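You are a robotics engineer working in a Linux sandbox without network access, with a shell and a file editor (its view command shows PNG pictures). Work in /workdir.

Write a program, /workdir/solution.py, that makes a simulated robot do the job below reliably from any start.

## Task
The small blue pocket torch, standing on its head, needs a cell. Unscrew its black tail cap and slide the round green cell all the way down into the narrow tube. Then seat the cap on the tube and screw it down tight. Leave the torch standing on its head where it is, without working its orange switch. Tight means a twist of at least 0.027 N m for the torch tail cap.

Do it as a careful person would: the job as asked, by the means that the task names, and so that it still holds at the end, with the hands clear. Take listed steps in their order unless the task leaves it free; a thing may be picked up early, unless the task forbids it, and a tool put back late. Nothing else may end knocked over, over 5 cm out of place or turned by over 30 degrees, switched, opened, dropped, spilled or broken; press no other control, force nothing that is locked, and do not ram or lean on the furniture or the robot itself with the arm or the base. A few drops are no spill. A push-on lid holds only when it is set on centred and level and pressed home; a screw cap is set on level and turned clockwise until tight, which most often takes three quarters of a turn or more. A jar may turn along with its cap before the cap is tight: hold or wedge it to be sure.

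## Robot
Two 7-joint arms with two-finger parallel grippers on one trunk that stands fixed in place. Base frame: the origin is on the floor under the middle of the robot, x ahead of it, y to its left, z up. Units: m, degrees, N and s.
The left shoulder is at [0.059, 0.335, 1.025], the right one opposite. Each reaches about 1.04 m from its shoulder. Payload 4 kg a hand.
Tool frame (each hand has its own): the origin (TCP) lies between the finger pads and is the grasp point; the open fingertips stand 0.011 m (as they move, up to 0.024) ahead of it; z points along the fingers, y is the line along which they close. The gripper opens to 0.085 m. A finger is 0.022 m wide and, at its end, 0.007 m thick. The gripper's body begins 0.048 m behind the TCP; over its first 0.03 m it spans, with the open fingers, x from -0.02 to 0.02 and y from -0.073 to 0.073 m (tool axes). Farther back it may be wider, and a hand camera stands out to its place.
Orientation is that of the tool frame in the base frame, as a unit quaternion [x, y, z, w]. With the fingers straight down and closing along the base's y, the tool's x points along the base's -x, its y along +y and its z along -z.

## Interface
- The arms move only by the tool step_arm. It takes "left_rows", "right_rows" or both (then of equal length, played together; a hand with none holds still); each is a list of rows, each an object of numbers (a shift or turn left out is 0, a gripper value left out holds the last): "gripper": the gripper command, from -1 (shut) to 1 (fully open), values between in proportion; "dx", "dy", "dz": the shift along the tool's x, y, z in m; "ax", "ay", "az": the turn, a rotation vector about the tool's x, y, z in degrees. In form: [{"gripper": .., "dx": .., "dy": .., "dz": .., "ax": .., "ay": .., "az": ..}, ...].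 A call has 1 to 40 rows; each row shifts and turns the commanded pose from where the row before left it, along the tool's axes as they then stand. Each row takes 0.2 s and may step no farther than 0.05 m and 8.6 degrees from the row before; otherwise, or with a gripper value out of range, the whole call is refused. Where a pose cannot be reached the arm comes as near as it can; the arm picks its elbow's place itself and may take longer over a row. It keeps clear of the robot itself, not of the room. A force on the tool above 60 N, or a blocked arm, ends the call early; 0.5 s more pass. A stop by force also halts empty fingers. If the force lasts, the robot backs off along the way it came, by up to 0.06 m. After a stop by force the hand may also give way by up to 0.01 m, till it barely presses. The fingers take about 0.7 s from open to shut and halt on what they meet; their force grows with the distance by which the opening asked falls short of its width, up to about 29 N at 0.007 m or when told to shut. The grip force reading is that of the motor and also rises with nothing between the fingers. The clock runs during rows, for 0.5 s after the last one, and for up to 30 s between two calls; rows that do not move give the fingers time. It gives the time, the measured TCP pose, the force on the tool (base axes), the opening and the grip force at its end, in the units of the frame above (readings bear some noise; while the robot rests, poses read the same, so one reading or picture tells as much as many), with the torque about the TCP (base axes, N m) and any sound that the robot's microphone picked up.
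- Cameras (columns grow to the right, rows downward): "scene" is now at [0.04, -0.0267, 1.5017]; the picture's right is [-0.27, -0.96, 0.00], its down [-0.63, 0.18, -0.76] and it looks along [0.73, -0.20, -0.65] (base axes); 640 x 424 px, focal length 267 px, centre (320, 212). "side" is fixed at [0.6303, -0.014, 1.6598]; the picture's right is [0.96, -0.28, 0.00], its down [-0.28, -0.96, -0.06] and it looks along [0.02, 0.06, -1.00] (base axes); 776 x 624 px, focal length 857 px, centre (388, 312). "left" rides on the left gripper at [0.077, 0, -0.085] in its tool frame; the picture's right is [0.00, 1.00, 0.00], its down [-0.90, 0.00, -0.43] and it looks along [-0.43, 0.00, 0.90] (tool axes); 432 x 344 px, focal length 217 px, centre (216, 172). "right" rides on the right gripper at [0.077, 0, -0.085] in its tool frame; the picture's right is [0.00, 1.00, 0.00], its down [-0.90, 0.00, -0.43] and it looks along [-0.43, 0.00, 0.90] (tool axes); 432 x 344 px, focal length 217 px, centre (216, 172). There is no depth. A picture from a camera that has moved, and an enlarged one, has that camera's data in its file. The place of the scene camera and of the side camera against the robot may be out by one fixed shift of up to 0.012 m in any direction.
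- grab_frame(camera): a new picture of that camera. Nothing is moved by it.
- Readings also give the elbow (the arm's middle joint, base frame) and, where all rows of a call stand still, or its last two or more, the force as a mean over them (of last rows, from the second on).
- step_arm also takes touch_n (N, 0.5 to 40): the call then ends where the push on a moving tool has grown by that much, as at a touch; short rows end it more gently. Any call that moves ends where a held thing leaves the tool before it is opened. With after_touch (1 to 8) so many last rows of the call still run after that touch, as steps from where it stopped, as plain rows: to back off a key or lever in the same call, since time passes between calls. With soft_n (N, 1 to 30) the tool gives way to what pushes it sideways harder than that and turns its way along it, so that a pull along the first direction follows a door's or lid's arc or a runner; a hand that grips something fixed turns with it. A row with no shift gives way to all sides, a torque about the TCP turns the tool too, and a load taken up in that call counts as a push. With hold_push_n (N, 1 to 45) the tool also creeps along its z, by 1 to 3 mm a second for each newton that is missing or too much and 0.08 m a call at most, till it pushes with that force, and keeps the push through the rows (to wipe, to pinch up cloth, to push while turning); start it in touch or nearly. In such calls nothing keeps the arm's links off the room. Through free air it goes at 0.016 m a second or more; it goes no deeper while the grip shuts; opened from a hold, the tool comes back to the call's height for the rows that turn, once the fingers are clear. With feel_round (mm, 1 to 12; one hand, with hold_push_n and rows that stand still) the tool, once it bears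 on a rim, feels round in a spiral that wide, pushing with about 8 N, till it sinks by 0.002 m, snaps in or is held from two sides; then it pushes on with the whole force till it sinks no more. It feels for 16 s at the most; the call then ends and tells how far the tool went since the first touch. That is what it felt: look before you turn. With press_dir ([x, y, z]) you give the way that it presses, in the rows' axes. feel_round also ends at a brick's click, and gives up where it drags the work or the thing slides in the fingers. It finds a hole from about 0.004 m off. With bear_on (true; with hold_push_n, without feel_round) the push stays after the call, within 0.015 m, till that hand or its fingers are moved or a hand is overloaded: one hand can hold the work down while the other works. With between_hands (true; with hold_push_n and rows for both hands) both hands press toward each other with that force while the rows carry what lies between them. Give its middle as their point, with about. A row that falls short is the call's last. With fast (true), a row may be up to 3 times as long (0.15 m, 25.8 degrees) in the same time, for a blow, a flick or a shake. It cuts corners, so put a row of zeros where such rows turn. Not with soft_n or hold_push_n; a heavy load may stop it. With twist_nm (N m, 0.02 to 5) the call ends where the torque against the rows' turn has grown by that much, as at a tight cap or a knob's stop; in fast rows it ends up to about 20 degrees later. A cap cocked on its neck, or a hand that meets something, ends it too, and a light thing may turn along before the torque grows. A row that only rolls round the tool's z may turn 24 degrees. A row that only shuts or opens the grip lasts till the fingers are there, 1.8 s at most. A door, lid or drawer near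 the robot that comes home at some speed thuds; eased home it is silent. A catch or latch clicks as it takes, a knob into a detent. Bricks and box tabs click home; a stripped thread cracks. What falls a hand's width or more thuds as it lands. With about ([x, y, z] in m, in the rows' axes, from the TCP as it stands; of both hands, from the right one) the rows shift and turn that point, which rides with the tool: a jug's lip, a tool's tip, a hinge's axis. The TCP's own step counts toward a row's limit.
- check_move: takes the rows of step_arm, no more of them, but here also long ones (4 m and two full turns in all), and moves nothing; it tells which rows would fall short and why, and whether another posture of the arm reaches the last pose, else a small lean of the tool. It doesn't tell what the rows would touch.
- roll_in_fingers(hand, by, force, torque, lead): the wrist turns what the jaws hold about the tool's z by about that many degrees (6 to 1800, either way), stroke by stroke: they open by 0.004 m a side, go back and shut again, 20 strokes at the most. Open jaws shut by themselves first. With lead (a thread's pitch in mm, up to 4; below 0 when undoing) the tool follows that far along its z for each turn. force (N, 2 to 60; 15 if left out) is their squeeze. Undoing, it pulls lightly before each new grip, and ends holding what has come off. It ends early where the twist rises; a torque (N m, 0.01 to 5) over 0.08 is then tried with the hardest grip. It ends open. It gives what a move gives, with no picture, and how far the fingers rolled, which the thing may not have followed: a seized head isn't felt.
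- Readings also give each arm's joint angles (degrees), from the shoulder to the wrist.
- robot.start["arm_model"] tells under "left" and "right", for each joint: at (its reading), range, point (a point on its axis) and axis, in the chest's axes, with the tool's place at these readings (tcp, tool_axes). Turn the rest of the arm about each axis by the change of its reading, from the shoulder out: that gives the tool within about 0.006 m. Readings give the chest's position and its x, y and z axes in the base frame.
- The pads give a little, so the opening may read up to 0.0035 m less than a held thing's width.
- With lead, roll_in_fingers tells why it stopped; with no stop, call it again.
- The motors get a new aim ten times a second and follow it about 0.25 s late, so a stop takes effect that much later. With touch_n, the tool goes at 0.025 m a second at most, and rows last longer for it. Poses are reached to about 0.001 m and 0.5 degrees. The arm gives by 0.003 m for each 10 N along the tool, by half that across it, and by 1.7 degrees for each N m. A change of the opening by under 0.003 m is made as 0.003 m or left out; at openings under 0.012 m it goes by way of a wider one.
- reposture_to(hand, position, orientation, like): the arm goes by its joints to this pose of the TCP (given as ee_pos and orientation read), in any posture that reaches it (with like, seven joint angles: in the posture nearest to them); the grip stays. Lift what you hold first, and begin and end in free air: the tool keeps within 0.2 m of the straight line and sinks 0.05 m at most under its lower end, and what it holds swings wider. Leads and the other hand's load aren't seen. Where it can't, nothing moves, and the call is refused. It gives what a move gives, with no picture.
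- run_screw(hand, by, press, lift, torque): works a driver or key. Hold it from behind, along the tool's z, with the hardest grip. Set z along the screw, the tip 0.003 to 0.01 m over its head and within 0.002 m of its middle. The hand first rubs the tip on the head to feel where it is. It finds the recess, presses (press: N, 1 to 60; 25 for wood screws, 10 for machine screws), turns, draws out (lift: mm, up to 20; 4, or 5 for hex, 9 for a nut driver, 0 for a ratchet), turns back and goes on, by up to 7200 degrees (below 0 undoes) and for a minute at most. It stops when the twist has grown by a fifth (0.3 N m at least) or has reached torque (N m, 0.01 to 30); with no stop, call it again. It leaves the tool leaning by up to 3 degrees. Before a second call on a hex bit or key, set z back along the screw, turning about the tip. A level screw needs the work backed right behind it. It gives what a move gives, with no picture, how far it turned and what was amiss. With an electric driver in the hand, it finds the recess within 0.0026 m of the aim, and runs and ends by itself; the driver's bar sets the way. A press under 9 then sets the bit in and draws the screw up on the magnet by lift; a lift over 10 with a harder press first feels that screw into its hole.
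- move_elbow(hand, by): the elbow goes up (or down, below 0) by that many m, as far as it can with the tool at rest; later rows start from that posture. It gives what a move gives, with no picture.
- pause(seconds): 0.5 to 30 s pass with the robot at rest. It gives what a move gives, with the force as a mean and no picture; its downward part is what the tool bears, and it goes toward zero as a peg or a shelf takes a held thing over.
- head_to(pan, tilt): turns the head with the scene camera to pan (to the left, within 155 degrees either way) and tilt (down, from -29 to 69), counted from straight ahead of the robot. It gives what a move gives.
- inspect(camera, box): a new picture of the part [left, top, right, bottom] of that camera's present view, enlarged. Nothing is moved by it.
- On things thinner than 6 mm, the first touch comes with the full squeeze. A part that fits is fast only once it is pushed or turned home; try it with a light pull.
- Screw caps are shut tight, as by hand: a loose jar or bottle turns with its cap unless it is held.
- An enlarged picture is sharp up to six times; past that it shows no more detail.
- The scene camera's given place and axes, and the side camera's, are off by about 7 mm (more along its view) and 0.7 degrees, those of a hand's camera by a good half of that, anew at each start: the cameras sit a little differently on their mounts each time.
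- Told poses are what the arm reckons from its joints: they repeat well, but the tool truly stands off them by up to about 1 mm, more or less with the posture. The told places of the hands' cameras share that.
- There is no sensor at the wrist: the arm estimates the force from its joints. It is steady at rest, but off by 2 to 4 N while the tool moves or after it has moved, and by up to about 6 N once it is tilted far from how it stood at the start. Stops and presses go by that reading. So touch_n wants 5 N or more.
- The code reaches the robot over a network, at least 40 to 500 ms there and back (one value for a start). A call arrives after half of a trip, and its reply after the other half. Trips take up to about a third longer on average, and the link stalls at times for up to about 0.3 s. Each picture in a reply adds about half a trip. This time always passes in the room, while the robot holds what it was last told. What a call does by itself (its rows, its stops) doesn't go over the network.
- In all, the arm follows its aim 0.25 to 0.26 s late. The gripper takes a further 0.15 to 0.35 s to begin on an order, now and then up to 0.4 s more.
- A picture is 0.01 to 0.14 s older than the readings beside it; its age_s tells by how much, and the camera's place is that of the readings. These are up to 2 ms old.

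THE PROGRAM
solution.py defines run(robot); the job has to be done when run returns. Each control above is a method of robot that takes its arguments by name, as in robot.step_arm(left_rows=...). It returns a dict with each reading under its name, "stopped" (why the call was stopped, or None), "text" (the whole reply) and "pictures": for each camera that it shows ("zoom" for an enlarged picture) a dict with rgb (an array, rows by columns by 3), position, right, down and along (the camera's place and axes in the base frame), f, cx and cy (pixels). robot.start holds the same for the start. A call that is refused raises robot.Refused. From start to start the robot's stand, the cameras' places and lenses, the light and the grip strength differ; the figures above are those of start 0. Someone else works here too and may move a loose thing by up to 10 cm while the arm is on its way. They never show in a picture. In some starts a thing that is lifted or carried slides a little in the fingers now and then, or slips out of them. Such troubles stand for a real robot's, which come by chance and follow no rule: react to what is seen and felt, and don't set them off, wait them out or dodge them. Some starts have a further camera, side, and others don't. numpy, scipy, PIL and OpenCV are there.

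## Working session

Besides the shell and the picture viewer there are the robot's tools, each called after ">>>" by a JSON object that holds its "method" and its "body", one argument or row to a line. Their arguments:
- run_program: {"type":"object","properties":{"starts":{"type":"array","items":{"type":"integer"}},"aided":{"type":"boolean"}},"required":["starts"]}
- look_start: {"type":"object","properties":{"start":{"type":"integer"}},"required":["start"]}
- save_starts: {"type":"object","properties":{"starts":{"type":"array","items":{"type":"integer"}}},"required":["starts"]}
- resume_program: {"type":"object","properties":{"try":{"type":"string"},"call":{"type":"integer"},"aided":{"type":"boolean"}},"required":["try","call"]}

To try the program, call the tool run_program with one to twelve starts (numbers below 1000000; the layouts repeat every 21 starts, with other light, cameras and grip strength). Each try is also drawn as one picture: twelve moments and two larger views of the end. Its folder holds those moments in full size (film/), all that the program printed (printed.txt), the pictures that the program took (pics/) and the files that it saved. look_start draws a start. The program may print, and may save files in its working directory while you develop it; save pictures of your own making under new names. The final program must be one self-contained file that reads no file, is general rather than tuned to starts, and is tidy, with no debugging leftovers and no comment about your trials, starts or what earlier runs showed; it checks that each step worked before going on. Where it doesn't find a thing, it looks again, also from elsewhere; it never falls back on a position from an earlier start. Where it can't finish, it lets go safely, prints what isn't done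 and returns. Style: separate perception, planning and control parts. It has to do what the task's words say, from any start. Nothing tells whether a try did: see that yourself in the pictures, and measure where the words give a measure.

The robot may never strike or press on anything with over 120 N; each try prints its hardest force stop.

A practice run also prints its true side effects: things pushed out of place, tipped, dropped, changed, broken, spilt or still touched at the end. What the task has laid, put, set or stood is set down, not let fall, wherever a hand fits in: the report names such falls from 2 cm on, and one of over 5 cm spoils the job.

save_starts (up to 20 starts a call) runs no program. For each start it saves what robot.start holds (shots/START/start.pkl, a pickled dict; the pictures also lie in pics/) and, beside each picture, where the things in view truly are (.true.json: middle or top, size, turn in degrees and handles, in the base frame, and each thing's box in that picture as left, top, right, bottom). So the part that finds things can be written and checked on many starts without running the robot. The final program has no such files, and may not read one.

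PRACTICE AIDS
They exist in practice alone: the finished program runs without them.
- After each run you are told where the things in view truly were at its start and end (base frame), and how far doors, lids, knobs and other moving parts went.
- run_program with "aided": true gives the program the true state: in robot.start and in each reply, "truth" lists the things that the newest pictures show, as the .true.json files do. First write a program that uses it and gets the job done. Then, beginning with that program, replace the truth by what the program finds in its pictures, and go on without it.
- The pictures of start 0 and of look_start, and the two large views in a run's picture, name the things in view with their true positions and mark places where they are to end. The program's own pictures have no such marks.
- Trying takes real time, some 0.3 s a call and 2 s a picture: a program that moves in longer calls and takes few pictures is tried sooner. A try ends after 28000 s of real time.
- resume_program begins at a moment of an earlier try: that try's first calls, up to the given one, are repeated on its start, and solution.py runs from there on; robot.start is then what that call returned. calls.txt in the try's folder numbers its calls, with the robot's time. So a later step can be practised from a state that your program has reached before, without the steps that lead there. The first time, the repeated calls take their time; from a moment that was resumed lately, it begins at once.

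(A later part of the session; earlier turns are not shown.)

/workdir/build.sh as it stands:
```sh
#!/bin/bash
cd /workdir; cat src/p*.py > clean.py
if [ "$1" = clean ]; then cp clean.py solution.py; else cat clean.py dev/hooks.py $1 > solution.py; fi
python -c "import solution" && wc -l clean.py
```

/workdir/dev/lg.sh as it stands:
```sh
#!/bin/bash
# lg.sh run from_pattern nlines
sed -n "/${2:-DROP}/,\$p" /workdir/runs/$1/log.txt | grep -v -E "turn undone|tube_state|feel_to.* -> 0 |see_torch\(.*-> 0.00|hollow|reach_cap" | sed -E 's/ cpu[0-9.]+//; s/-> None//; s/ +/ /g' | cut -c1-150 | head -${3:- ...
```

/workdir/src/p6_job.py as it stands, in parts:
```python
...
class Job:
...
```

```bash
cd /workdir; sed -i 's/DROPS=(3,3)/DROPS=(2,2)/' dev/chaos.py; cat >> dev/chaos.py <<'E'
_att=Job.attempt
Job.attempt=lambda s,step,tries:_att(s,step,min(tries,7))
E
./build.sh dev/chaos.py
```

```text
1546 clean.py
```

>>> {"method": "run_program", "body": {
  "starts": [3,4,6,7],
  "aided": true
}}

```text
start 3: the program ran to its end; ended at 345 s after 275 calls; force stops 0; side effects: none; picture: runs/025_start3/film.png
truly, at the start (base frame, m): pocket torch middle [0.73, 0.1, 0.798], turned -90.0 degrees; rechargeable cell middle [0.71, -0.05, 0.767], turned 90.0 degrees; pocket torch tube top [0.73, 0.1, 0.79], turned -90.0 degrees; torch tail cap middle [0.73, 0.1, 0.844], turned -90.0 degrees; pocket torch switch middle [0.715, 0.1, 0.802], slid to -0.0 (shut 0.0, open 0.006)
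truly, at the end (base frame, m): pocket torch middle [0.73, 0.099, 0.798], turned -89.0 degrees; rechargeable cell middle [0.61, 0.191, 0.767], turned -155.0 degrees; pocket torch tube top [0.73, 0.099, 0.79], turned -89.0 degrees; torch tail cap middle [0.721, 0.031, 0.768], turned -74.0 degrees; pocket torch switch middle [0.715, 0.099, 0.802], slid to -0.0 (shut 0.0, open 0.006); stylus middle [0.87, -0.301, 0.764], turned 75.0 degrees; torch reflector middle [0.961, -0.157, 0.777], turned -58.0 degrees; cell tester sliding contact middle [0.94, 0.495, 0.79], slid to 0.0 (shut 0.0, open 0.012); treble knob middle [0.899, 0.152, 0.771], turned to 50.0 degrees (shut -135.0, open 135.0); cell tester middle [0.96, 0.455, 0.776], turned -90.0 degrees; bass knob middle [0.904, 0.133, 0.771], turned to -0.0 degrees (shut -135.0, open 135.0); black lamp wire middle [0.989, -0.137, 0.782]; red clip jaw middle [0.98, -0.079, 0.767], turned to -0.0 degrees (shut 0.0, open 14.0); sponge middle [0.72, 0.7, 0.776]; yellow lamp wire middle [0.995, -0.147, 0.779]; red clip middle [0.979, -0.079, 0.764], turned 164.0 degrees
truly, parts that move: pocket torch switch slides from 0 (shut) to 6 (open) mm: -0 at the start, -0 to -0 on the way, -0 at the end; bass knob turns from -135 (shut) to 135 (open) degrees: -0 at the start, -0 to -0 on the way, -0 at the end; treble knob turns from -135 (shut) to 135 (open) degrees: 50 at the start, 50 to 50 on the way, 50 at the end; volume knob turns from 0 (shut) to 270 (open) degrees: 70 at the start, 70 to 70 on the way, 70 at the end; red clip jaw turns from 0 (shut) to 14 (open) degrees: -0 at the start, -0 to -0 on the way, -0 at the end; small black clip jaw turns from 0 (shut) to 14 (open) degrees: -0 at the start, -0 to -0 on the way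, -0 at the end; cell tester sliding contact slides from 0 (shut) to 12 (open) mm: 0 at the start, 0 to 0 on the way, 0 at the end
7 setbacks; Not done: put the cell in, screw the cap on.

start 4: the program ran to its end; ended at 404 s after 322 calls; force stops 0; side effects: none; picture: runs/025_start4/film.png
truly, at the start (base frame, m): pocket torch middle [0.68, 0.1, 0.798], turned -90.0 degrees; rechargeable cell middle [0.66, -0.05, 0.767], turned 90.0 degrees; pocket torch tube top [0.68, 0.1, 0.79], turned -90.0 degrees; torch tail cap middle [0.68, 0.1, 0.844], turned -90.0 degrees; pocket torch switch middle [0.665, 0.1, 0.802], slid to -0.0 (shut 0.0, open 0.006); stylus middle [0.82, -0.301, 0.764], turned 75.0 degrees
truly, at the end (base frame, m): pocket torch middle [0.679, 0.1, 0.798], turned -87.0 degrees; rechargeable cell middle [0.68, 0.1, 0.815], turned 169.0 degrees; pocket torch tube top [0.679, 0.1, 0.79], turned -87.0 degrees; torch tail cap middle [0.679, 0.1, 0.844], turned -107.0 degrees; pocket torch switch middle [0.664, 0.099, 0.802], slid to -0.0 (shut 0.0, open 0.006); stylus middle [0.82, -0.301, 0.764], turned 75.0 degrees; torch reflector middle [0.911, -0.157, 0.777], turned -58.0 degrees; cell tester sliding contact middle [0.89, 0.495, 0.79], slid to 0.0 (shut 0.0, open 0.012); treble knob middle [0.849, 0.152, 0.771], turned to 50.0 degrees (shut -135.0, open 135.0); cell tester middle [0.91, 0.455, 0.776], turned -90.0 degrees; bass knob middle [0.854, 0.133, 0.771], turned to -0.0 degrees (shut -135.0, open 135.0); black lamp wire middle [0.939, -0.137, 0.782]; sponge middle [0.67, 0.7, 0.776]; red clip jaw middle [0.93, -0.079, 0.767], turned to -0.0 degrees (shut 0.0, open 14.0); yellow lamp wire middle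 [0.945, -0.147, 0.779]; red lamp wire middle [0.948, -0.15, 0.781]
truly, parts that move: pocket torch switch slides from 0 (shut) to 6 (open) mm: -0 at the start, -0 to -0 on the way, -0 at the end; bass knob turns from -135 (shut) to 135 (open) degrees: -0 at the start, -0 to -0 on the way, -0 at the end; treble knob turns from -135 (shut) to 135 (open) degrees: 50 at the start, 50 to 50 on the way, 50 at the end; volume knob turns from 0 (shut) to 270 (open) degrees: 70 at the start, 70 to 70 on the way, 70 at the end; red clip jaw turns from 0 (shut) to 14 (open) degrees: -0 at the start, -0 to -0 on the way, -0 at the end; small black clip jaw turns from 0 (shut) to 14 (open) degrees: -0 at the start, -0 to -0 on the way, -0 at the end; cell tester sliding contact slides from 0 (shut) to 12 (open) mm: 0 at the start, 0 to 0 on the way, 0 at the end; tail cap spring slides from 0 (shut) to 2 (open) mm: -0 at the start, -0 to -0 on the way, -0 at the end
5 setbacks; The cell is in and the cap is tight.

start 6: the program ran to its end; ended at 525 s after 400 calls; force stops 0; side effects: none; picture: runs/025_start6/film.png
truly, at the start (base frame, m): pocket torch middle [0.73, 0.1, 0.798], turned -90.0 degrees; rechargeable cell middle [0.71, -0.05, 0.767], turned 90.0 degrees; pocket torch tube top [0.73, 0.1, 0.79], turned -90.0 degrees; torch tail cap middle [0.73, 0.1, 0.844], turned -90.0 degrees
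truly, at the end (base frame, m): pocket torch middle [0.731, 0.1, 0.798], turned -89.0 degrees; rechargeable cell middle [0.704, 0.077, 0.785], turned 40.0 degrees; pocket torch tube top [0.731, 0.1, 0.79], turned -89.0 degrees; torch tail cap middle [0.719, 0.03, 0.768], turned -76.0 degrees; pocket torch switch middle [0.716, 0.1, 0.802], slid to -0.0 (shut 0.0, open 0.006); stylus middle [0.87, -0.301, 0.764], turned 75.0 degrees; torch reflector middle [0.961, -0.157, 0.777], turned -58.0 degrees; cell tester sliding contact middle [0.94, 0.495, 0.79], slid to 0.0 (shut 0.0, open 0.012); treble knob middle [0.899, 0.152, 0.771], turned to 50.0 degrees (shut -135.0, open 135.0); cell tester middle [0.96, 0.455, 0.776], turned -90.0 degrees; bass knob middle [0.904, 0.133, 0.771], turned to -0.0 degrees (shut -135.0, open 135.0); black lamp wire middle [0.989, -0.137, 0.782]; red clip jaw middle [0.98, -0.079, 0.767], turned to -0.0 degrees (shut 0.0, open 14.0); sponge middle [0.72, 0.7, 0.776]; yellow lamp wire middle [0.995, -0.147, 0.779]; red clip middle [0.979, -0.079, 0.764], turned 164.0 degrees
truly, parts that move: pocket torch switch slides from 0 (shut) to 6 (open) mm: -0 at the start, -0 to -0 on the way, -0 at the end; volume knob turns from 0 (shut) to 270 (open) degrees: 70 at the start, 70 to 70 on the way, 70 at the end; bass knob turns from -135 (shut) to 135 (open) degrees: -0 at the start, -0 to -0 on the way, -0 at the end; treble knob turns from -135 (shut) to 135 (open) degrees: 50 at the start, 50 to 50 on the way, 50 at the end; red clip jaw turns from 0 (shut) to 14 (open) degrees: -0 at the start, -0 to -0 on the way, -0 at the end; small black clip jaw turns from 0 (shut) to 14 (open) degrees: -0 at the start, -0 to -0 on the way, -0 at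 the end; cell tester sliding contact slides from 0 (shut) to 12 (open) mm: 0 at the start, 0 to 0 on the way, 0 at the end; phone power button slides from 0 (shut) to 0 (open) mm: -0 at the start, -0 to -0 on the way, -0 at the end
7 setbacks; Not done: put the cell in, screw the cap on.

start 7: the program ran to its end; ended at 533 s after 545 calls; force stops 0; side effects: pocket torch/cap tipped; pocket torch/cap on the floor; picture: runs/025_start7/film.png
truly, at the start (base frame, m): pocket torch middle [0.68, 0.1, 0.798], turned -90.0 degrees; rechargeable cell middle [0.66, -0.05, 0.767], turned 90.0 degrees; pocket torch tube top [0.68, 0.1, 0.79], turned -90.0 degrees; torch tail cap middle [0.68, 0.1, 0.844], turned -90.0 degrees
truly, at the end (base frame, m): pocket torch middle [0.681, 0.099, 0.798], turned -88.0 degrees; rechargeable cell middle [0.68, 0.099, 0.815], turned 144.0 degrees; pocket torch tube top [0.681, 0.099, 0.79], turned -88.0 degrees; pocket torch switch middle [0.666, 0.099, 0.802], slid to -0.0 (shut 0.0, open 0.006); stylus middle [0.82, -0.3, 0.764], turned 75.0 degrees; torch reflector middle [0.911, -0.157, 0.777], turned -58.0 degrees; treble knob middle [0.849, 0.152, 0.771], turned to 50.0 degrees (shut -135.0, open 135.0); cell tester middle [0.91, 0.455, 0.776], turned -90.0 degrees; bass knob middle [0.854, 0.133, 0.771], turned to -0.0 degrees (shut -135.0, open 135.0); black lamp wire middle [0.939, -0.137, 0.782]; red clip jaw middle [0.93, -0.078, 0.767], turned to -0.0 degrees (shut 0.0, open 14.0); yellow lamp wire middle [0.945, -0.147, 0.779]; sponge middle [0.67, 0.7, 0.776]; volume knob middle [0.858, 0.114, 0.771], turned to 70.0 degrees (shut 0.0, open 270.0); red clip middle [0.929, -0.079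, 0.764], turned 164.0 degrees; red lamp wire middle [0.948, -0.15, 0.781]
truly, parts that move: pocket torch switch slides from 0 (shut) to 6 (open) mm: -0 at the start, -0 to -0 on the way, -0 at the end; bass knob turns from -135 (shut) to 135 (open) degrees: -0 at the start, -0 to -0 on the way, -0 at the end; volume knob turns from 0 (shut) to 270 (open) degrees: 70 at the start, 70 to 70 on the way, 70 at the end; treble knob turns from -135 (shut) to 135 (open) degrees: 50 at the start, 50 to 50 on the way, 50 at the end; red clip jaw turns from 0 (shut) to 14 (open) degrees: -0 at the start, -0 to -0 on the way, -0 at the end; small black clip jaw turns from 0 (shut) to 14 (open) degrees: -0 at the start, -0 to -0 on the way, -0 at the end; phone power button slides from 0 (shut) to 0 (open) mm: -0 at the start, -0 to -0 on the way, -0 at the end; phone volume down button slides from 0 (shut) to 0 (open) mm: -0 at the start, -0 to -0 on the way, -0 at the end
9 setbacks; Not done: screw the cap on.
```

```bash
cd /workdir; dev/lg.sh 025_start3 DROP 40 | cut -c1-135; echo; dev/lg.sh 025_start6 DROP 30| cut -c1-135
```

```text
 DROP cell [697.8 45.5 836.8] ax(y-110 t78.0)
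Setback: dropped on purpose.
 184.9 view_from(right [697.8 45.5 760.2] 0.3 0) el 1.10 1.34 R[-6, 73, -7, 40, 24] v41
 184.9 study(right cell [689.4 13.3 767.2]) -> False None T [690. 18. 767.] y70.0 t51 v43
 184.9 study(right cell [690. 13.8 767.2]) -> False None T [690. 18. 767.] y70.0 t51 v45
 184.9 study(right cell [896.8 51.2 767.2]) -> False None T [690. 18. 767.] y70.0 t51 v46
 190.8 view_from(right [690.8 17.5 760.2] 0.3 70) el 1.10 1.37 R[-23, 88, 11, 31, 78] v46
 190.8 study(right cell [689.9 15.8 767.2]) -> False None T [690. 18. 767.] y70.0 t51 v48
 190.8 study(right cell [690.4 16.6 767.2]) -> False None T [690. 18. 767.] y70.0 t51 v50
 190.8 study(right cell [895.3 52. 767.2]) -> False None T [690. 18. 767.] y70.0 t51 v51
 197.0 release_torch() v51
 203.1 view_from(right [730.5 100.5 760.2] 0.3 0) el 1.37 1.31 R[-3, 58, -7, 48, 19] L[23, 85, -56, 73, 111] v51
 203.1 study(right cell [689.7 12. 767.2]) -> False None T [690. 18. 767.] y70.0 t51 v53
 203.1 study(right cell [689.3 11.7 767.2]) -> False None T [690. 18. 767.] y70.0 t51 v55
 203.1 study(right cell [896.7 49.6 767.2]) -> False None T [690. 18. 767.] y70.0 t51 v56
 209.3 view_from(right [690.8 17.1 760.2] 0.3 -70) el 1.37 1.36 R[6, 81, -27, 39, -24] L[23, 85, -56, 73, 110] v56
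 209.3 study(right cell [690.2 15.5 767.2]) -> False None T [690. 18. 767.] y70.0 t51 v58
 209.3 study(right cell [690.5 15.9 767.2]) -> False None T [690. 18. 767.] y70.0 t51 v60
 209.3 study(right cell [894.3 49.5 767.2]) -> False None T [690. 18. 767.] y70.0 t51 v61
 217.2 view_from(right [690. 15.8 760.2] 0.3 70) el 1.37 1.37 R[-25, 89, 14, 31, 76] L[23, 85, -56, 73, 110] v61
 217.2 study(right cell [690.1 15.7 767.2]) -> False None T [690. 18. 767.] y70.0 t51 v63
 217.2 study(right cell [690.2 17.1 767.2]) -> False None T [690. 18. 767.] y70.0 t51 v65
 217.2 study(right cell [895.9 53. 767.2]) -> False None T [690. 18. 767.] y70.0 t51 v66
 225.6 view_from(left [730.5 100.5 760.2] 0.3 0) el 1.34 1.38 R[-39, 92, -18, 37, 67] L[29, 78, -48, 52, 64] v66
 225.6 study(left cell [687.5 11.2 767.2]) -> True [689.5 17.3 767.2] ax(y-110 t90.0) T [690. 18. 767.] y70.0 t51 v68
 225.6 search(cell) v68
 243.9 view_from(right [730.8 100.3 816.1] 0.2 90) el 1.10 1.28 R[-27, 63, 22, 41, 92] v72
 248.4 study(right cell [689.5 17.3 767.2]) -> True [690.3 18.4 767.2] ax(y-110 t90.0) T [690. 18. 767.] y70.0 t51 v74
 254.8 pick_up(right cell G(y70 p55 w0.014 c0.65)) el 1.10 1.13 R[-56, 85, 0, 13, 79] v74
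 DROP cell [701.3 12.4 827.1] ax(y-126 t1.1)
Setback: dropped on purpose.
 272.9 view_from(right [701.3 12.4 760.6] 0.3 0) el 1.10 1.35 R[-11, 75, -4, 40, 24] v75
 272.9 study(right cell [615.4 193.1 767.6]) -> True [611.9 191.5 767.6] ax(y26 t90.0) T [610. 191. 767.] y-155.0 t61 v78
 272.9 search(cell) v78
 277.8 study(right cell [611.9 191.5 767.6]) -> False None T [610. 191. 767.] y-155.0 t61 v79
 277.8 pick_up(right cell G(y26 p30 w0.014 c0.27)) -> EXC v79
 277.8 rearrange(cell) -> EXC v79
Setback: the cell wasn't where it had been.
 284.3 view_from(right [611.6 191.1 760.6] 0.3 0) el 1.10 1.34 R[2, 70, -4, 40, 5] v80
 284.3 study(right cell [616.1 193.6 767.6]) -> False None T [610. 191. 767.] y-155.0 t61 v82

 DROP cell [637.4 78.9 823.3] ax(y-159 t15.1)
Setback: dropped on purpose.
 153.1 view_from(right [637.4 78.9 760.7] 0.3 0) el 1.10 1.37 R[15, 82, -26, 38, 32] v29
 153.1 study(right cell [682.5 105.4 767.7]) -> True [677.3 102.3 767.7] ax(y31 t90.0) T [676. 102. 767.] y-149.0 t38 v31
 153.1 search(cell) v31
 157.6 study(right cell [677.3 102.3 767.7]) -> True [677.5 102.3 767.7] ax(y31 t90.0) T [676. 102. 767.] y-149.0 t38 v32
 164.3 pick_up(right cell G(y31 p55 w0.014 c0.38)) el 1.10 1.25 R[-15, 97, -21, -33, 26] v32
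 172.0 study(right cell [628.3 39. 766.7]) -> True [628. 39.7 767.7] ax(y-45 t90.0) T [627. 41. 767.] y135.0 t40 v33
 172.0 put_down(right F[619.6 47.7 784.5] [-45. -45. 55.]) el 1.10 1.15 R[-12, 47, -115, -86, 57] v33
 172.0 rearrange(cell) v33
 186.9 go_home() v33
 191.3 study(right cell [628. 39.7 767.7]) -> True [628.5 39.2 767.7] ax(y-45 t90.0) T [627. 41. 767.] y135.0 t40 v34
 197.8 pick_up(right cell G(y107 p55 w0.014 c2.58)) el 1.10 1.13 R[-30, 51, -26, 68, 112] v34
 DROP cell [703.2 72.1 802.2] ax(y-91 t11.2)
Setback: dropped on purpose.
 216.1 view_from(right [703.2 72.1 760.7] 0.3 0) el 1.10 1.33 R[0, 68, -11, 43, 24] v35
 216.1 study(right cell [896.1 48.6 767.7]) -> False None T [704. 77. 785.] y33.0 t90 v38
 221.1 view_from(right [703.2 72.1 760.7] 0.3 70) el 1.10 1.35 R[-16, 80, 7, 34, 78] v38
 221.1 study(right cell [715. 74.1 767.7]) -> False None T [704. 77. 785.] y33.0 t90 v40
 221.1 study(right cell [714. 74.9 767.7]) -> False None T [704. 77. 785.] y33.0 t90 v42
 221.1 study(right cell [897.1 47.2 767.7]) -> False None T [704. 77. 785.] y33.0 t90 v43
 228.1 release_torch() v43
 234.4 view_from(right [732.2 99. 760.7] 0.3 0) el 1.37 1.30 R[1, 57, -11, 48, 22] L[20, 85, -55, 72, 110] v43
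 234.4 study(right cell [895.8 48.5 767.7]) -> False None T [704. 77. 785.] y40.0 t90 v46
 239.3 view_from(right [711.2 75.5 760.7] 0.3 -70) el 1.37 1.33 R[14, 71, -30, 44, -28] L[20, 85, -55, 72, 110] v46
 239.3 study(right cell [701.6 88.6 767.7]) -> False None T [704. 77. 785.] y40.0 t90 v48
 239.3 study(right cell [702.8 87.4 767.7]) -> False None T [704. 77. 785.] y40.0 t90 v50
 239.3 study(right cell [897.6 50.9 767.7]) -> False None T [704. 77. 785.] y40.0 t90 v51
 247.8 view_from(right [704.2 83.7 760.7] 0.3 70) el 1.37 1.35 R[-18, 78, 10, 35, 74] L[20, 85, -55, 72, 110] v51
 247.8 study(right cell [714.7 73.6 767.7]) -> False None T [704. 77. 785.] y40.0 t90 v53
```

```bash
cd /workdir; dev/lg.sh 025_start4 "DROP cap" 40| cut -c1-135; echo; dev/lg.sh 025_start7 "DROP cap" 14| cut -c1-135; grep Setback runs/025_start[47]/log.txt | cut -c10-
```

```text
 DROP cap [622. 54.4 793. ] ax(y-126 t72.2)
Setback: dropped on purpose.
 214.3 go_home() v43
 218.8 view_from(right [622. 54.4 759.6] 0.3 0) el 1.12 1.38 R[-6, 87, -6, 34, 19] v43
 218.8 study(right cap [601.5 9.5 772. ]) -> True [601.9 9.5 767.6] ax(y-180 t180.0) T [601. 12. 768.] y170.0 t180 v45
 218.8 search(cap) v45
 224.0 study(right cap [601.9 9.5 767.6]) -> True [601. 10.6 767.6] ax(y-180 t180.0) T [601. 12. 768.] y170.0 t180 v46
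 228.9 pick_up(right cap G(y75 p42 w0.0248 c0.61)) el 1.12 1.23 R[-45, 94, 0, 14, 68] v46
 237.1 study(right cap [618.8 25.6 771. ]) -> True [618.7 24.3 772. ] ax(y-45 t90.0) T [618. 27. 773.] y-134.0 t90 v47
 237.1 put_down(right F[605.5 38.9 784.2] [135. -45. 48.]) el 1.12 1.10 R[68, 56, -20, 67, 95] v47
 237.1 rearrange(cap) v47
 240.3 study(right cap [618.7 24.3 772. ]) -> True [617.7 25.8 772. ] ax(y-44 t90.0) T [618. 27. 773.] y-134.0 t90 v48
 245.5 pick_up(right cap G(y135 p0 w0.0248 c0.15)) el 1.12 1.19 R[43, 51, -41, 75, 122] v48
 250.9 study(right cap [647.4 9.1 771. ]) -> True [650.7 8.1 772. ] ax(y-91 t90.0) T [651. 10. 773.] y180.0 t90 v49
 250.9 put_down(right F[647.4 9.1 784.2] [90. 0. 0.]) el 1.12 1.18 R[50, 44, -46, 82, 78] v49
 250.9 rearrange(cap) v49
 254.8 study(right cap [650.7 8.1 772. ]) -> True [650.8 8.8 772. ] ax(y-90 t90.0) T [651. 10. 773.] y180.0 t90 v50
 259.5 pick_up(right cap G(y89 p42 w0.0248 c0.41)) el 1.12 1.22 R[28, 72, -76, 69, 122] v50
 270.0 study(right cap [667.7 29.4 766.6]) -> True [667.4 29.1 767.6] ax(y0 t0.0) T [667. 31. 768.] y-106.0 t0 v51
 270.0 put_down(right F[654.2 29.4 783.8] [180. 0. 48.]) el 1.12 0.80 R[145, 94, -126, 89, 172] v51
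 270.0 rearrange(cap) v51
 281.9 go_home() v51
 286.6 study(right cap [667.4 29.1 767.6]) -> True [666.6 29.2 767.6] ax(y0 t0.0) T [667. 31. 768.] y-106.0 t0 v52
 291.9 pick_up(right cap G(y75 p30 w0.0248 c0.15)) el 1.12 1.24 R[-20, 70, -12, 36, 65] v52
 DROP cap [631.6 13.3 774. ] ax(y-176 t74.4)
Setback: dropped on purpose.
 306.3 view_from(right [631.6 13.3 759.6] 0.3 0) el 1.12 1.38 R[18, 90, -33, 37, 44] v53
 306.3 study(right cap [629.2 5.7 772. ]) -> False None T [628. 7. 772.] y-85.0 t90 v55
 306.3 study(right cap [629.2 5.7 772. ]) -> False None T [628. 7. 772.] y-85.0 t90 v57
 306.3 study(right cap [696.2 123.6 772. ]) -> False None T [628. 7. 772.] y-85.0 t90 v58
 306.3 study(right cap [864.3 111.9 772. ]) -> False None T [628. 7. 772.] y-85.0 t90 v59
 310.7 view_from(right [629.4 5.5 759.6] 0.3 70) el 1.12 1.40 R[0, 101, -17, 26, 99] v59
 310.7 study(right cap [630. 7.1 772. ]) -> True [630.1 6.3 772. ] ax(y-174 t90.0) T [628. 7. 772.] y-85.0 t90 v61
 310.7 search(cap) v61
 315.8 study(right cap [630.1 6.3 772. ]) -> True [628.5 5.4 772. ] ax(y-175 t90.0) T [628. 7. 772.] y-85.0 t90 v62
 321.1 pick_up(right cap G(y6 p42 w0.0248 c0.54)) el 1.12 1.29 R[24, 103, -66, -10, 26] v62
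 329.1 study(right cap [667.7 29.4 766.6]) -> True [669.1 29.7 767.6] ax(y0 t0.0) T [669. 31. 768.] y-107.0 t0 v63
 329.1 put_down(right F[671.2 16.4 783.8] [-75. 105. 48.]) el 1.12 1.15 R[-18, 43, -32, 72, -74] v63
 329.1 rearrange(cap) v63
 335.5 study(right cap [669.1 29.7 767.6]) -> True [669.6 29.2 767.6] ax(y0 t0.0) T [669. 31. 768.] y-107.0 t0 v64

 DROP cap [655.4 40.2 800.6] ax(y-122 t71.9)
Setback: dropped on purpose.
 heard: thud, thud
 166.3 view_from(right [655.4 40.2 759.7] 0.3 0) el 1.07 1.37 R[-5, 82, -10, 36, 24] v34
 166.3 study(right cap [954.2 39. 772.1]) -> False None T [527. -11. 773.] y-6.0 t90 v37
 166.3 study(right cap [874.1 123.9 772.1]) -> False None T [527. -11. 773.] y-6.0 t90 v38
 170.5 view_from(right [655.4 40.2 759.7] 0.3 70) el 1.07 1.38 R[-20, 93, 10, 28, 74] v38
 170.5 study(right cap [ 917.6 -103.6 772.1]) -> False None T [527. -11. 773.] y-6.0 t90 v41
 170.5 study(right cap [438.4 53.5 772.1]) -> False None T [527. -11. 773.] y-6.0 t90 v42
 170.5 study(right cap [ 912.6 -143.3 772.1]) -> False None T [527. -11. 773.] y-6.0 t90 v43
 174.9 release_torch() v43
 180.3 view_from(right [679.8 101.3 759.7] 0.3 0) el 1.40 1.34 R[-1, 70, -9, 40, 19] L[-16, 94, -38, 58, 102] v43
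 180.3 study(right cap [953.1 39.3 772.1]) -> False None T [527. -11. 773.] y-6.0 t90 v46
 184.0 view_from(right [655.4 40.2 759.7] 0.3 -70) el 1.40 1.37 R[10, 87, -29, 37, -24] L[-16, 94, -38, 58, 102] v46
start4/log.txt:Setback: the cell wasn't where it had been.
start4/log.txt:Setback: dropped on purpose.
start4/log.txt:Setback: dropped on purpose.
start4/log.txt:Setback: dropped on purpose.
start4/log.txt:Setback: dropped on purpose.
start7/log.txt:Setback: dropped on purpose.
start7/log.txt:Setback: the cell slipped out of the fingers.
start7/log.txt:Setback: dropped on purpose.
start7/log.txt:Setback: the cap wasn't found.
start7/log.txt:Setback: the cap wasn't found.
start7/log.txt:Setback: the cap wasn't found.
start7/log.txt:Setback: the cap wasn't found.
start7/log.txt:Setback: the cap wasn't found.
start7/log.txt:Setback: the cap wasn't found.
```

```bash
cd /workdir; ls; wc -l src/*.py; cat build.sh; ls runs 2>/dev/null | tail; ls dev
```

```text
build.sh
clean.py
dev
pics
runs
shots
solution.py
src
start0
tools_montage.py
viz
   16 src/p0_head.py
   87 src/p1_geom.py
  243 src/p2_vision.py
  154 src/p3_find.py
  294 src/p4_plan.py
  172 src/p5_arm.py
  580 src/p6_job.py
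 1546 total
#!/bin/bash
cd /workdir; cat src/p*.py > clean.py
if [ "$1" = clean ]; then cp clean.py solution.py; else cat clean.py dev/hooks.py $1 > solution.py; fi
python -c "import solution" && wc -l clean.py
023_start2
023_start5
024_start3
024_start4
024_start6
024_start7
025_start3
025_start4
025_start6
025_start7
base.py
base2.py
c1.py
c2.py
c3.py
c4.py
cal.pkl
chaos.py
d1.py
d2.py
d3.py
e.py
e1.py
e10.py
e2.py
e3.py
e4.py
e5.py
e6.py
e7.py
e8.py
e9.py
ed.py
hooks.py
kin.py
lg.sh
lib.py
mont.py
plansim.py
s1.py
show.py
show.sh
t.py
t1.py
t2.py
```

```bash
cd /workdir; cat src/p0_head.py src/p1_geom.py src/p2_vision.py
```

```text
"""Put a cell into a pocket torch that stands on its head.

The left hand steadies the barrel. The right hand unscrews the tail cap, parks it, lowers the
cell into the tube, and screws the cap back on. Lengths are in metres and angles in degrees.
"""
from collections import namedtuple
from contextlib import suppress
from itertools import islice, product

import cv2
import numpy as np
from scipy.spatial import cKDTree
from scipy.spatial.transform import Rotation

UP = np.array([0.0, 0.0, 1.0])

# ---------------------------------------------------------------------------------------------
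# Shapes of the parts and of the robot
# ---------------------------------------------------------------------------------------------

# The blue body of the torch, as (height over the bench, radius).
TORCH_PROFILE = ((0.0126, 0.0173), (0.015, 0.0173), (0.031, 0.012), (0.051, 0.012), (0.075, 0.0123))
MOUTH_HEIGHT, BARREL_RADIUS, BORE_RADIUS = 0.076, 0.012, 0.0085
SWITCH_HEIGHT, SWITCH_RADIUS = 0.042, 0.017
CAP_HEIGHT, CAP_RADIUS, CAP_FLUTES, THREAD_PITCH = 0.016, 0.0124, 20, 0.002
CELL_LENGTH, CELL_RADIUS, CELL_BAND, CELL_PROUD = 0.050, 0.007, 0.008, 0.004

SHOULDER, ARM_LENGTH, HAND_LENGTH = np.array([0.059, 0.335, 1.025]), 0.72, 0.31
FULL_OPENING, PAD_HALF_WIDTH, FINGER_LINK = 0.085, 0.011, 0.057
CAMERA_PLACE = np.array([0.077, 0.0, -0.085])
CAMERA_AXES = np.array([[0, 1, 0], [-0.9026, 0, -0.4305], [-0.4305, 0, 0.9026]]).T

# A round thing: its middle, and the way to the end that belongs on top.
Place = namedtuple("Place", "centre axis")
# A tool or a camera: its origin, and its axes as columns.
Frame = namedtuple("Frame", "position axes")


def unit(vector):
    return vector / np.maximum(np.linalg.norm(vector, axis=-1, keepdims=True), 1e-12)


def distance(a, b):
    return np.linalg.norm(a - b, axis=-1)


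def heading(yaw):
    return np.array([np.cos(np.radians(yaw)), np.sin(np.radians(yaw)), 0.0])


def yaw_of(vector):
    return np.degrees(np.arctan2(vector[1], vector[0]))


def wrapped(angle):
    return (angle + 180.0) % 360.0 - 180.0


def angle_between(a, b):
    return np.degrees(np.arccos(np.clip(unit(a) @ unit(b), -1.0, 1.0)))


def rotation(axis, angle):
    return Rotation.from_rotvec(unit(axis) * np.radians(angle)).as_matrix()


def swing(a, b):
    """The least rotation that takes one direction to another."""
    return rotation(np.cross(a, b), angle_between(a, b))


def spokes(axis, count):
    """Unit vectors all round an axis."""
    angles = np.linspace(0, 2 * np.pi, count, endpoint=False)
    first = unit(np.cross(axis, UP if abs(axis[2]) < 0.9 else heading(0)))
    return np.outer(np.cos(angles), first) + np.outer(np.sin(angles), np.cross(axis, first))


def shifted(frame, shift):
    return Frame(frame.position + shift, frame.axes)


def to_tool(frame, place):
    return Place((place.centre - frame.position) @ frame.axes, place.axis @ frame.axes)


def from_tool(frame, place):
    return Place(frame.position + frame.axes @ place.centre, frame.axes @ place.axis)


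def cylinder_points(place, length, radius):
    ring = radius * spokes(place.axis, 10)
    levels = np.linspace(-length / 2, length / 2, int(length / 0.008) + 2)
    return np.vstack([place.centre + level * place.axis + ring for level in levels])


def torch_points(mouth, proud):
    """Points on the torch, with whatever stands so far proud of its mouth."""
    barrel = Place(mouth + (proud - 0.03) / 2 * UP, UP)
    head = Place(mouth - (MOUTH_HEIGHT - 0.023) * UP, UP)
    return np.vstack([cylinder_points(barrel, proud + 0.03, CAP_RADIUS), cylinder_points(head, 0.046, 0.018)])


# ---------------------------------------------------------------------------------------------
# Perception: pictures, colours and the fitting of outlines
# ---------------------------------------------------------------------------------------------

def ramp(value, low, high):
    return np.clip((value - low) / (high - low), 0.0, 1.0)


def blue(rgb):
    r, g, b = np.moveaxis(rgb, -1, 0)
    return ramp((b - r) / (b + r + 0.05), 0.08, 0.28) * ramp((b - g) / (b + 0.03), 0.03, 0.17)


def green(rgb):
    r, g, b = np.moveaxis(rgb, -1, 0)
    return ramp((g - np.maximum(r, b)) / (g + 0.05), 0.06, 0.28)


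def orange(rgb):
    r, g, b = np.moveaxis(rgb, -1, 0)
    return ramp((r - np.maximum(g, b)) / (r + 0.05), 0.2, 0.45)


def black(rgb):
    return ramp(rgb.max(axis=-1), 0.6, 0.2) * (1 - blue(rgb)) * (1 - green(rgb))


def jet_black(rgb):
    """Darker than the fingers are."""
    return black(rgb) * ramp(np.log(rgb.max(axis=-1) + 0.02), np.log(0.4), np.log(0.08))


def grey(rgb):
    return ramp(rgb.max(axis=-1), 1.0, 0.4)


class View:
    """A picture, balanced so that the bench is white, with its camera's place and lens."""

    def __init__(self, picture, origin=None, axes=None):
        told = np.column_stack([picture["right"], picture["down"], picture["along"]])
        self.origin = np.array(picture["position"], float) if origin is None else origin
        self.axes = told if axes is None else axes
        self.focal, self.middle = picture["f"], np.array([picture["cx"], picture["cy"]]) - 0.5
        rgb = cv2.GaussianBlur(np.asarray(picture["rgb"], np.float32), (0, 0), 0.7)
        self.size = np.array(rgb.shape[1::-1])
        pixels = rgb[::4, ::4].reshape(-1, 3)
        pixels = pixels[pixels.max(axis=1) < max(245.0, np.percentile(pixels, 60))]
        floor = pixels.min(axis=1)
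        self.rgb = rgb / np.median(pixels[floor >= np.percentile(floor, 70)], axis=0)

    def depth(self, points):
        return (points - self.origin) @ self.axes[:, 2]

    def scale(self, point):
        """Pixels per metre at a point."""
        return self.focal / self.depth(point)

    def project(self, points):
        local = (points - self.origin) @ self.axes
        return self.middle + self.focal * local[..., :2] / np.maximum(local[..., 2:], 1e-3)

    def ray(self, pixels):
        flat = (np.asarray(pixels, float) - self.middle) / self.focal
        return flat @ self.axes[:, :2].T + self.axes[:, 2]

    def on_level(self, pixels, height):
        ray = self.ray(pixels)
        return self.origin + ray * (height - self.origin[2]) / np.minimum(ray[..., 2:], -1e-3)

    def inside(self, pixels, margin=0.0):
        return np.all((pixels >= margin) & (pixels <= self.size - 1 - margin), axis=-1)

    def sample(self, pixels):
        grid = np.asarray(pixels, np.float32).reshape(-1, pixels.shape[-2], 2)
        colours = cv2.remap(self.rgb, grid, None, cv2.INTER_LINEAR, borderMode=cv2.BORDER_REPLICATE)
        return colours.reshape(*pixels.shape[:-1], 3)

    def colours_at(self, points):
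        return self.sample(self.project(points))


# Points on an expected edge, the way it runs, the way out of its region and that region's colour.
Edge = namedtuple("Edge", "points tangents outward tint")


def side_edges(eye, start, start_radius, end, end_radius, tint, count=14):
    """The two flanks of a cone or cylinder."""
    axis = unit(end - start)
    slope = (end_radius - start_radius) / np.linalg.norm(end - start)
    height = (eye - start) @ axis
    across = eye - start - height * axis
    cosine = (start_radius + slope * height) / max(np.linalg.norm(across), 1e-9)
    if abs(cosine) > 0.9:
        return []
    edges, share = [], np.linspace(0.08, 0.92, count)[:, None]
    for sign in (1, -1):
        out = cosine * unit(across) + sign * np.sqrt(1 - cosine ** 2) * np.cross(axis, unit(across))
        a, b = start + start_radius * out, end + end_radius * out
        edges.append(Edge(a + share * (b - a), np.tile(unit(b - a), (count, 1)),
                          np.tile(out, (count, 1)), tint))
    return edges


def rim_edges(eye, centre, axis, radius, tint, half, outward=None, count=40):
    """The near (half=1), far (-1) or whole (0) part of a circle; a hole has a negative radius."""
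    out = spokes(axis, count)
    points = centre + radius * out
    if half:
        keep = half * np.sum(out * unit(eye - points), axis=1) > (0.12 if half > 0 else 0.0)
        out, points = out[keep], points[keep]
    way = out if outward is None else np.tile(outward, (len(out), 1))
    return [Edge(points, np.cross(axis, out), way, tint)] if len(out) else []


def cap_edges(place, eye):
    toward = place.axis * np.sign((eye - place.centre) @ place.axis)
    near, far = (place.centre + s * toward * (CAP_HEIGHT / 2 - 0.0002) for s in (1, -1))
    return (side_edges(eye, far, CAP_RADIUS, near, CAP_RADIUS, black, 10)
            + rim_edges(eye, near, toward, CAP_RADIUS - 0.0001, black, -1, count=48)
            + rim_edges(eye, far, toward, CAP_RADIUS - 0.0001, black, 1, -toward, count=48))


def cap_by_fingers_edges(place, eye):
    return [edge._replace(tint=jet_black) for edge in cap_edges(place, eye)]


def cap_top_edges(place, eye):
    return rim_edges(eye, place.centre, place.axis, CAP_RADIUS - 0.0004, black, 0, count=9 * CAP_FLUTES)


def cell_edges(place, eye):
    top, tip = (place.centre + s * place.axis * (CELL_LENGTH / 2 - 0.0005) for s in (1, -1))
    seam, facing = tip + CELL_BAND * place.axis, unit(eye - place.centre) @ place.axis
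    end = rim_edges(eye, top if facing > 0 else tip, place.axis, CELL_RADIUS, grey, -1, count=80)
    return (end * int(abs(facing) > 0.93) + side_edges(eye, seam, CELL_RADIUS, top, CELL_RADIUS, green, 24)
            + side_edges(eye, tip, CELL_RADIUS, seam, CELL_RADIUS, black, 5)
            + rim_edges(eye, seam, place.axis, CELL_RADIUS, green, 1, -place.axis, 24)
            + rim_edges(eye, top, place.axis, CELL_RADIUS, green, 1, place.axis, 24)
            + rim_edges(eye, tip, place.axis, CELL_RADIUS, black, 1, -place.axis, 24))


def body_edges(place, eye):
    """The blue body of the torch; here and below, the torch's place is that of its mouth."""
    rings = [(place.centre + (h - MOUTH_HEIGHT) * place.axis, r) for h, r in TORCH_PROFILE]
    edges = rim_edges(eye, rings[0][0], place.axis, rings[0][1], blue, 1, -place.axis, 56)
    for low, high, count in zip(rings, rings[1:], (2, 8, 10, 10)):
        edges += side_edges(eye, *low, *high, blue, count)
    return edges


def mouth_edges(place, eye):
    return (rim_edges(eye, place.centre, place.axis, BARREL_RADIUS, blue, -1, count=64)
            + rim_edges(eye, place.centre, place.axis, -BORE_RADIUS, blue, 0, count=40))


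def open_torch_edges(place, eye):
    return body_edges(place, eye) + rim_edges(eye, place.centre, place.axis, BARREL_RADIUS, blue, -1)


def capped_torch_edges(place, eye):
    cap = Place(place.centre + (CAP_HEIGHT / 2 + 0.0003) * place.axis, place.axis)
    return body_edges(place, eye) + cap_edges(cap, eye)


def finger_edges(place, _eye):
    """The open pads, placed by the point between their tips and the line along which they close."""
    axes, edges = swing(np.array([0.0, 1.0, 0.0]), place.axis), []
    for side in (1, -1):
        mirror = np.array([1, side, 1]) / 1000
        for start, end, out in (((-7, 42.8, 0), (7, 42.8, 0), (0, -1, 0)),
                                ((9.7, 44, -1), (9.7, 48.8, -1), (1, 0, 0)),
                                ((-10.6, 42.8, -6), (-10.6, 42.8, -30), (0, -1, 0))):
            points = place.centre + np.linspace(start * mirror, end * mirror, 12) @ axes.T
            ways = [np.tile(unit(way), (12, 1)) for way in (points[-1] - points[0], axes @ (out * mirror))]
            edges.append(Edge(points, *ways, grey))
    return edges


def find_edge(view, edge, reach):
    """Search across an expected edge; gives its normals, the offsets in pixels and their worth."""
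    pixels = view.project(edge.points)
    along = unit(view.project(edge.points + 1e-4 * edge.tangents) - pixels)
    normals = along[:, ::-1] * [1, -1]
    normals *= np.sign(np.sum(normals * (view.project(edge.points + 1e-4 * edge.outward) - pixels),
                              axis=1, keepdims=True))
    half, pad = int(max(2.0, reach * view.scale(edge.points.mean(axis=0))) * 2), 6
    steps = np.arange(-half - pad, half + pad + 1) / 2
    line = pixels[:, None] + steps[None, :, None] * normals[:, None]
    colours = sum(view.sample(line + s * along[:, None]) for s in (-1, 0, 1)) / 3
    tint, at = edge.tint(colours), np.arange(pad, len(steps) - pad)
    change = np.linalg.norm(colours[:, 2:] - colours[:, :-2], axis=2)
    gate = np.clip(sum(tint[:, at - k] - tint[:, at + k] for k in (3, 4, 5, 6)) / 4, 0, 1)
    best = np.argmax(change[:, at - 1] * gate, axis=1)
    offsets, worth = steps[at[best]], ramp(gate[np.arange(len(best)), best], 0.15, 0.5)
    for _ in range(3):
        pull = change ** 2 * np.exp(-(steps[1:-1] - offsets[:, None]) ** 2 / 2) + 1e-15
        offsets = pull @ steps[1:-1] / pull.sum(axis=1)
    return normals, offsets, worth * view.inside(pixels, 4)


def slides(*directions):
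    return [np.r_[direction, 0, 0, 0] for direction in directions]


def turns(*axes):
    """Turns, scaled to move a thing's ends about as far as a unit slide."""
    return [np.r_[0, 0, 0, 40.0 * np.asarray(axis)] for axis in axes]


ON_BENCH = slides(*np.eye(3)[:2])
ANYWHERE = slides(*np.eye(3))


def align(views, edges_of, place, freedom, reach=0.003):
    """Move a shape along the given freedoms until its edges lie on those in the pictures.

    Gives its place and the share of its outline that was matched.
    """
    basis = np.array(freedom, float).T
    for width in np.geomspace(reach, 0.0006, 7):
        slopes, misses, worths = [], [], []
        for view in views:
            for edge in edges_of(place, view.origin):
                normals, offsets, worth = find_edge(view, edge, width)
                pixels, scale = view.project(edge.points), view.scale(edge.points)
                push = normals @ view.axes[:, :2].T - np.outer(
                    np.sum(normals * (pixels - view.middle), axis=1) / view.focal, view.axes[:, 2])
                slopes.append(np.hstack([push, np.cross(edge.points - place.centre, push)]) @ basis)
                misses.append(offsets / scale)
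                worths.append(worth)
        slopes, misses, worths = np.vstack(slopes), np.hstack(misses), np.hstack(worths)
        step = np.zeros(basis.shape[1])
        for _ in range(6):
            weights = worths / (1 + ((misses - slopes @ step) / (0.35 * width)) ** 2)
            normal = slopes.T @ (weights[:, None] * slopes) + 0.02 * np.eye(len(step))
            step = np.linalg.solve(normal, slopes.T @ (weights * misses))
        motion = basis @ step
        place = Place(place.centre + motion[:3], Rotation.from_rotvec(motion[3:]).apply(place.axis))
    tolerance = max(0.0005, 0.8 / min(view.scale(place.centre) for view in views))
    return place, float(np.mean(worths * (abs(misses - slopes @ step) < tolerance)))
```

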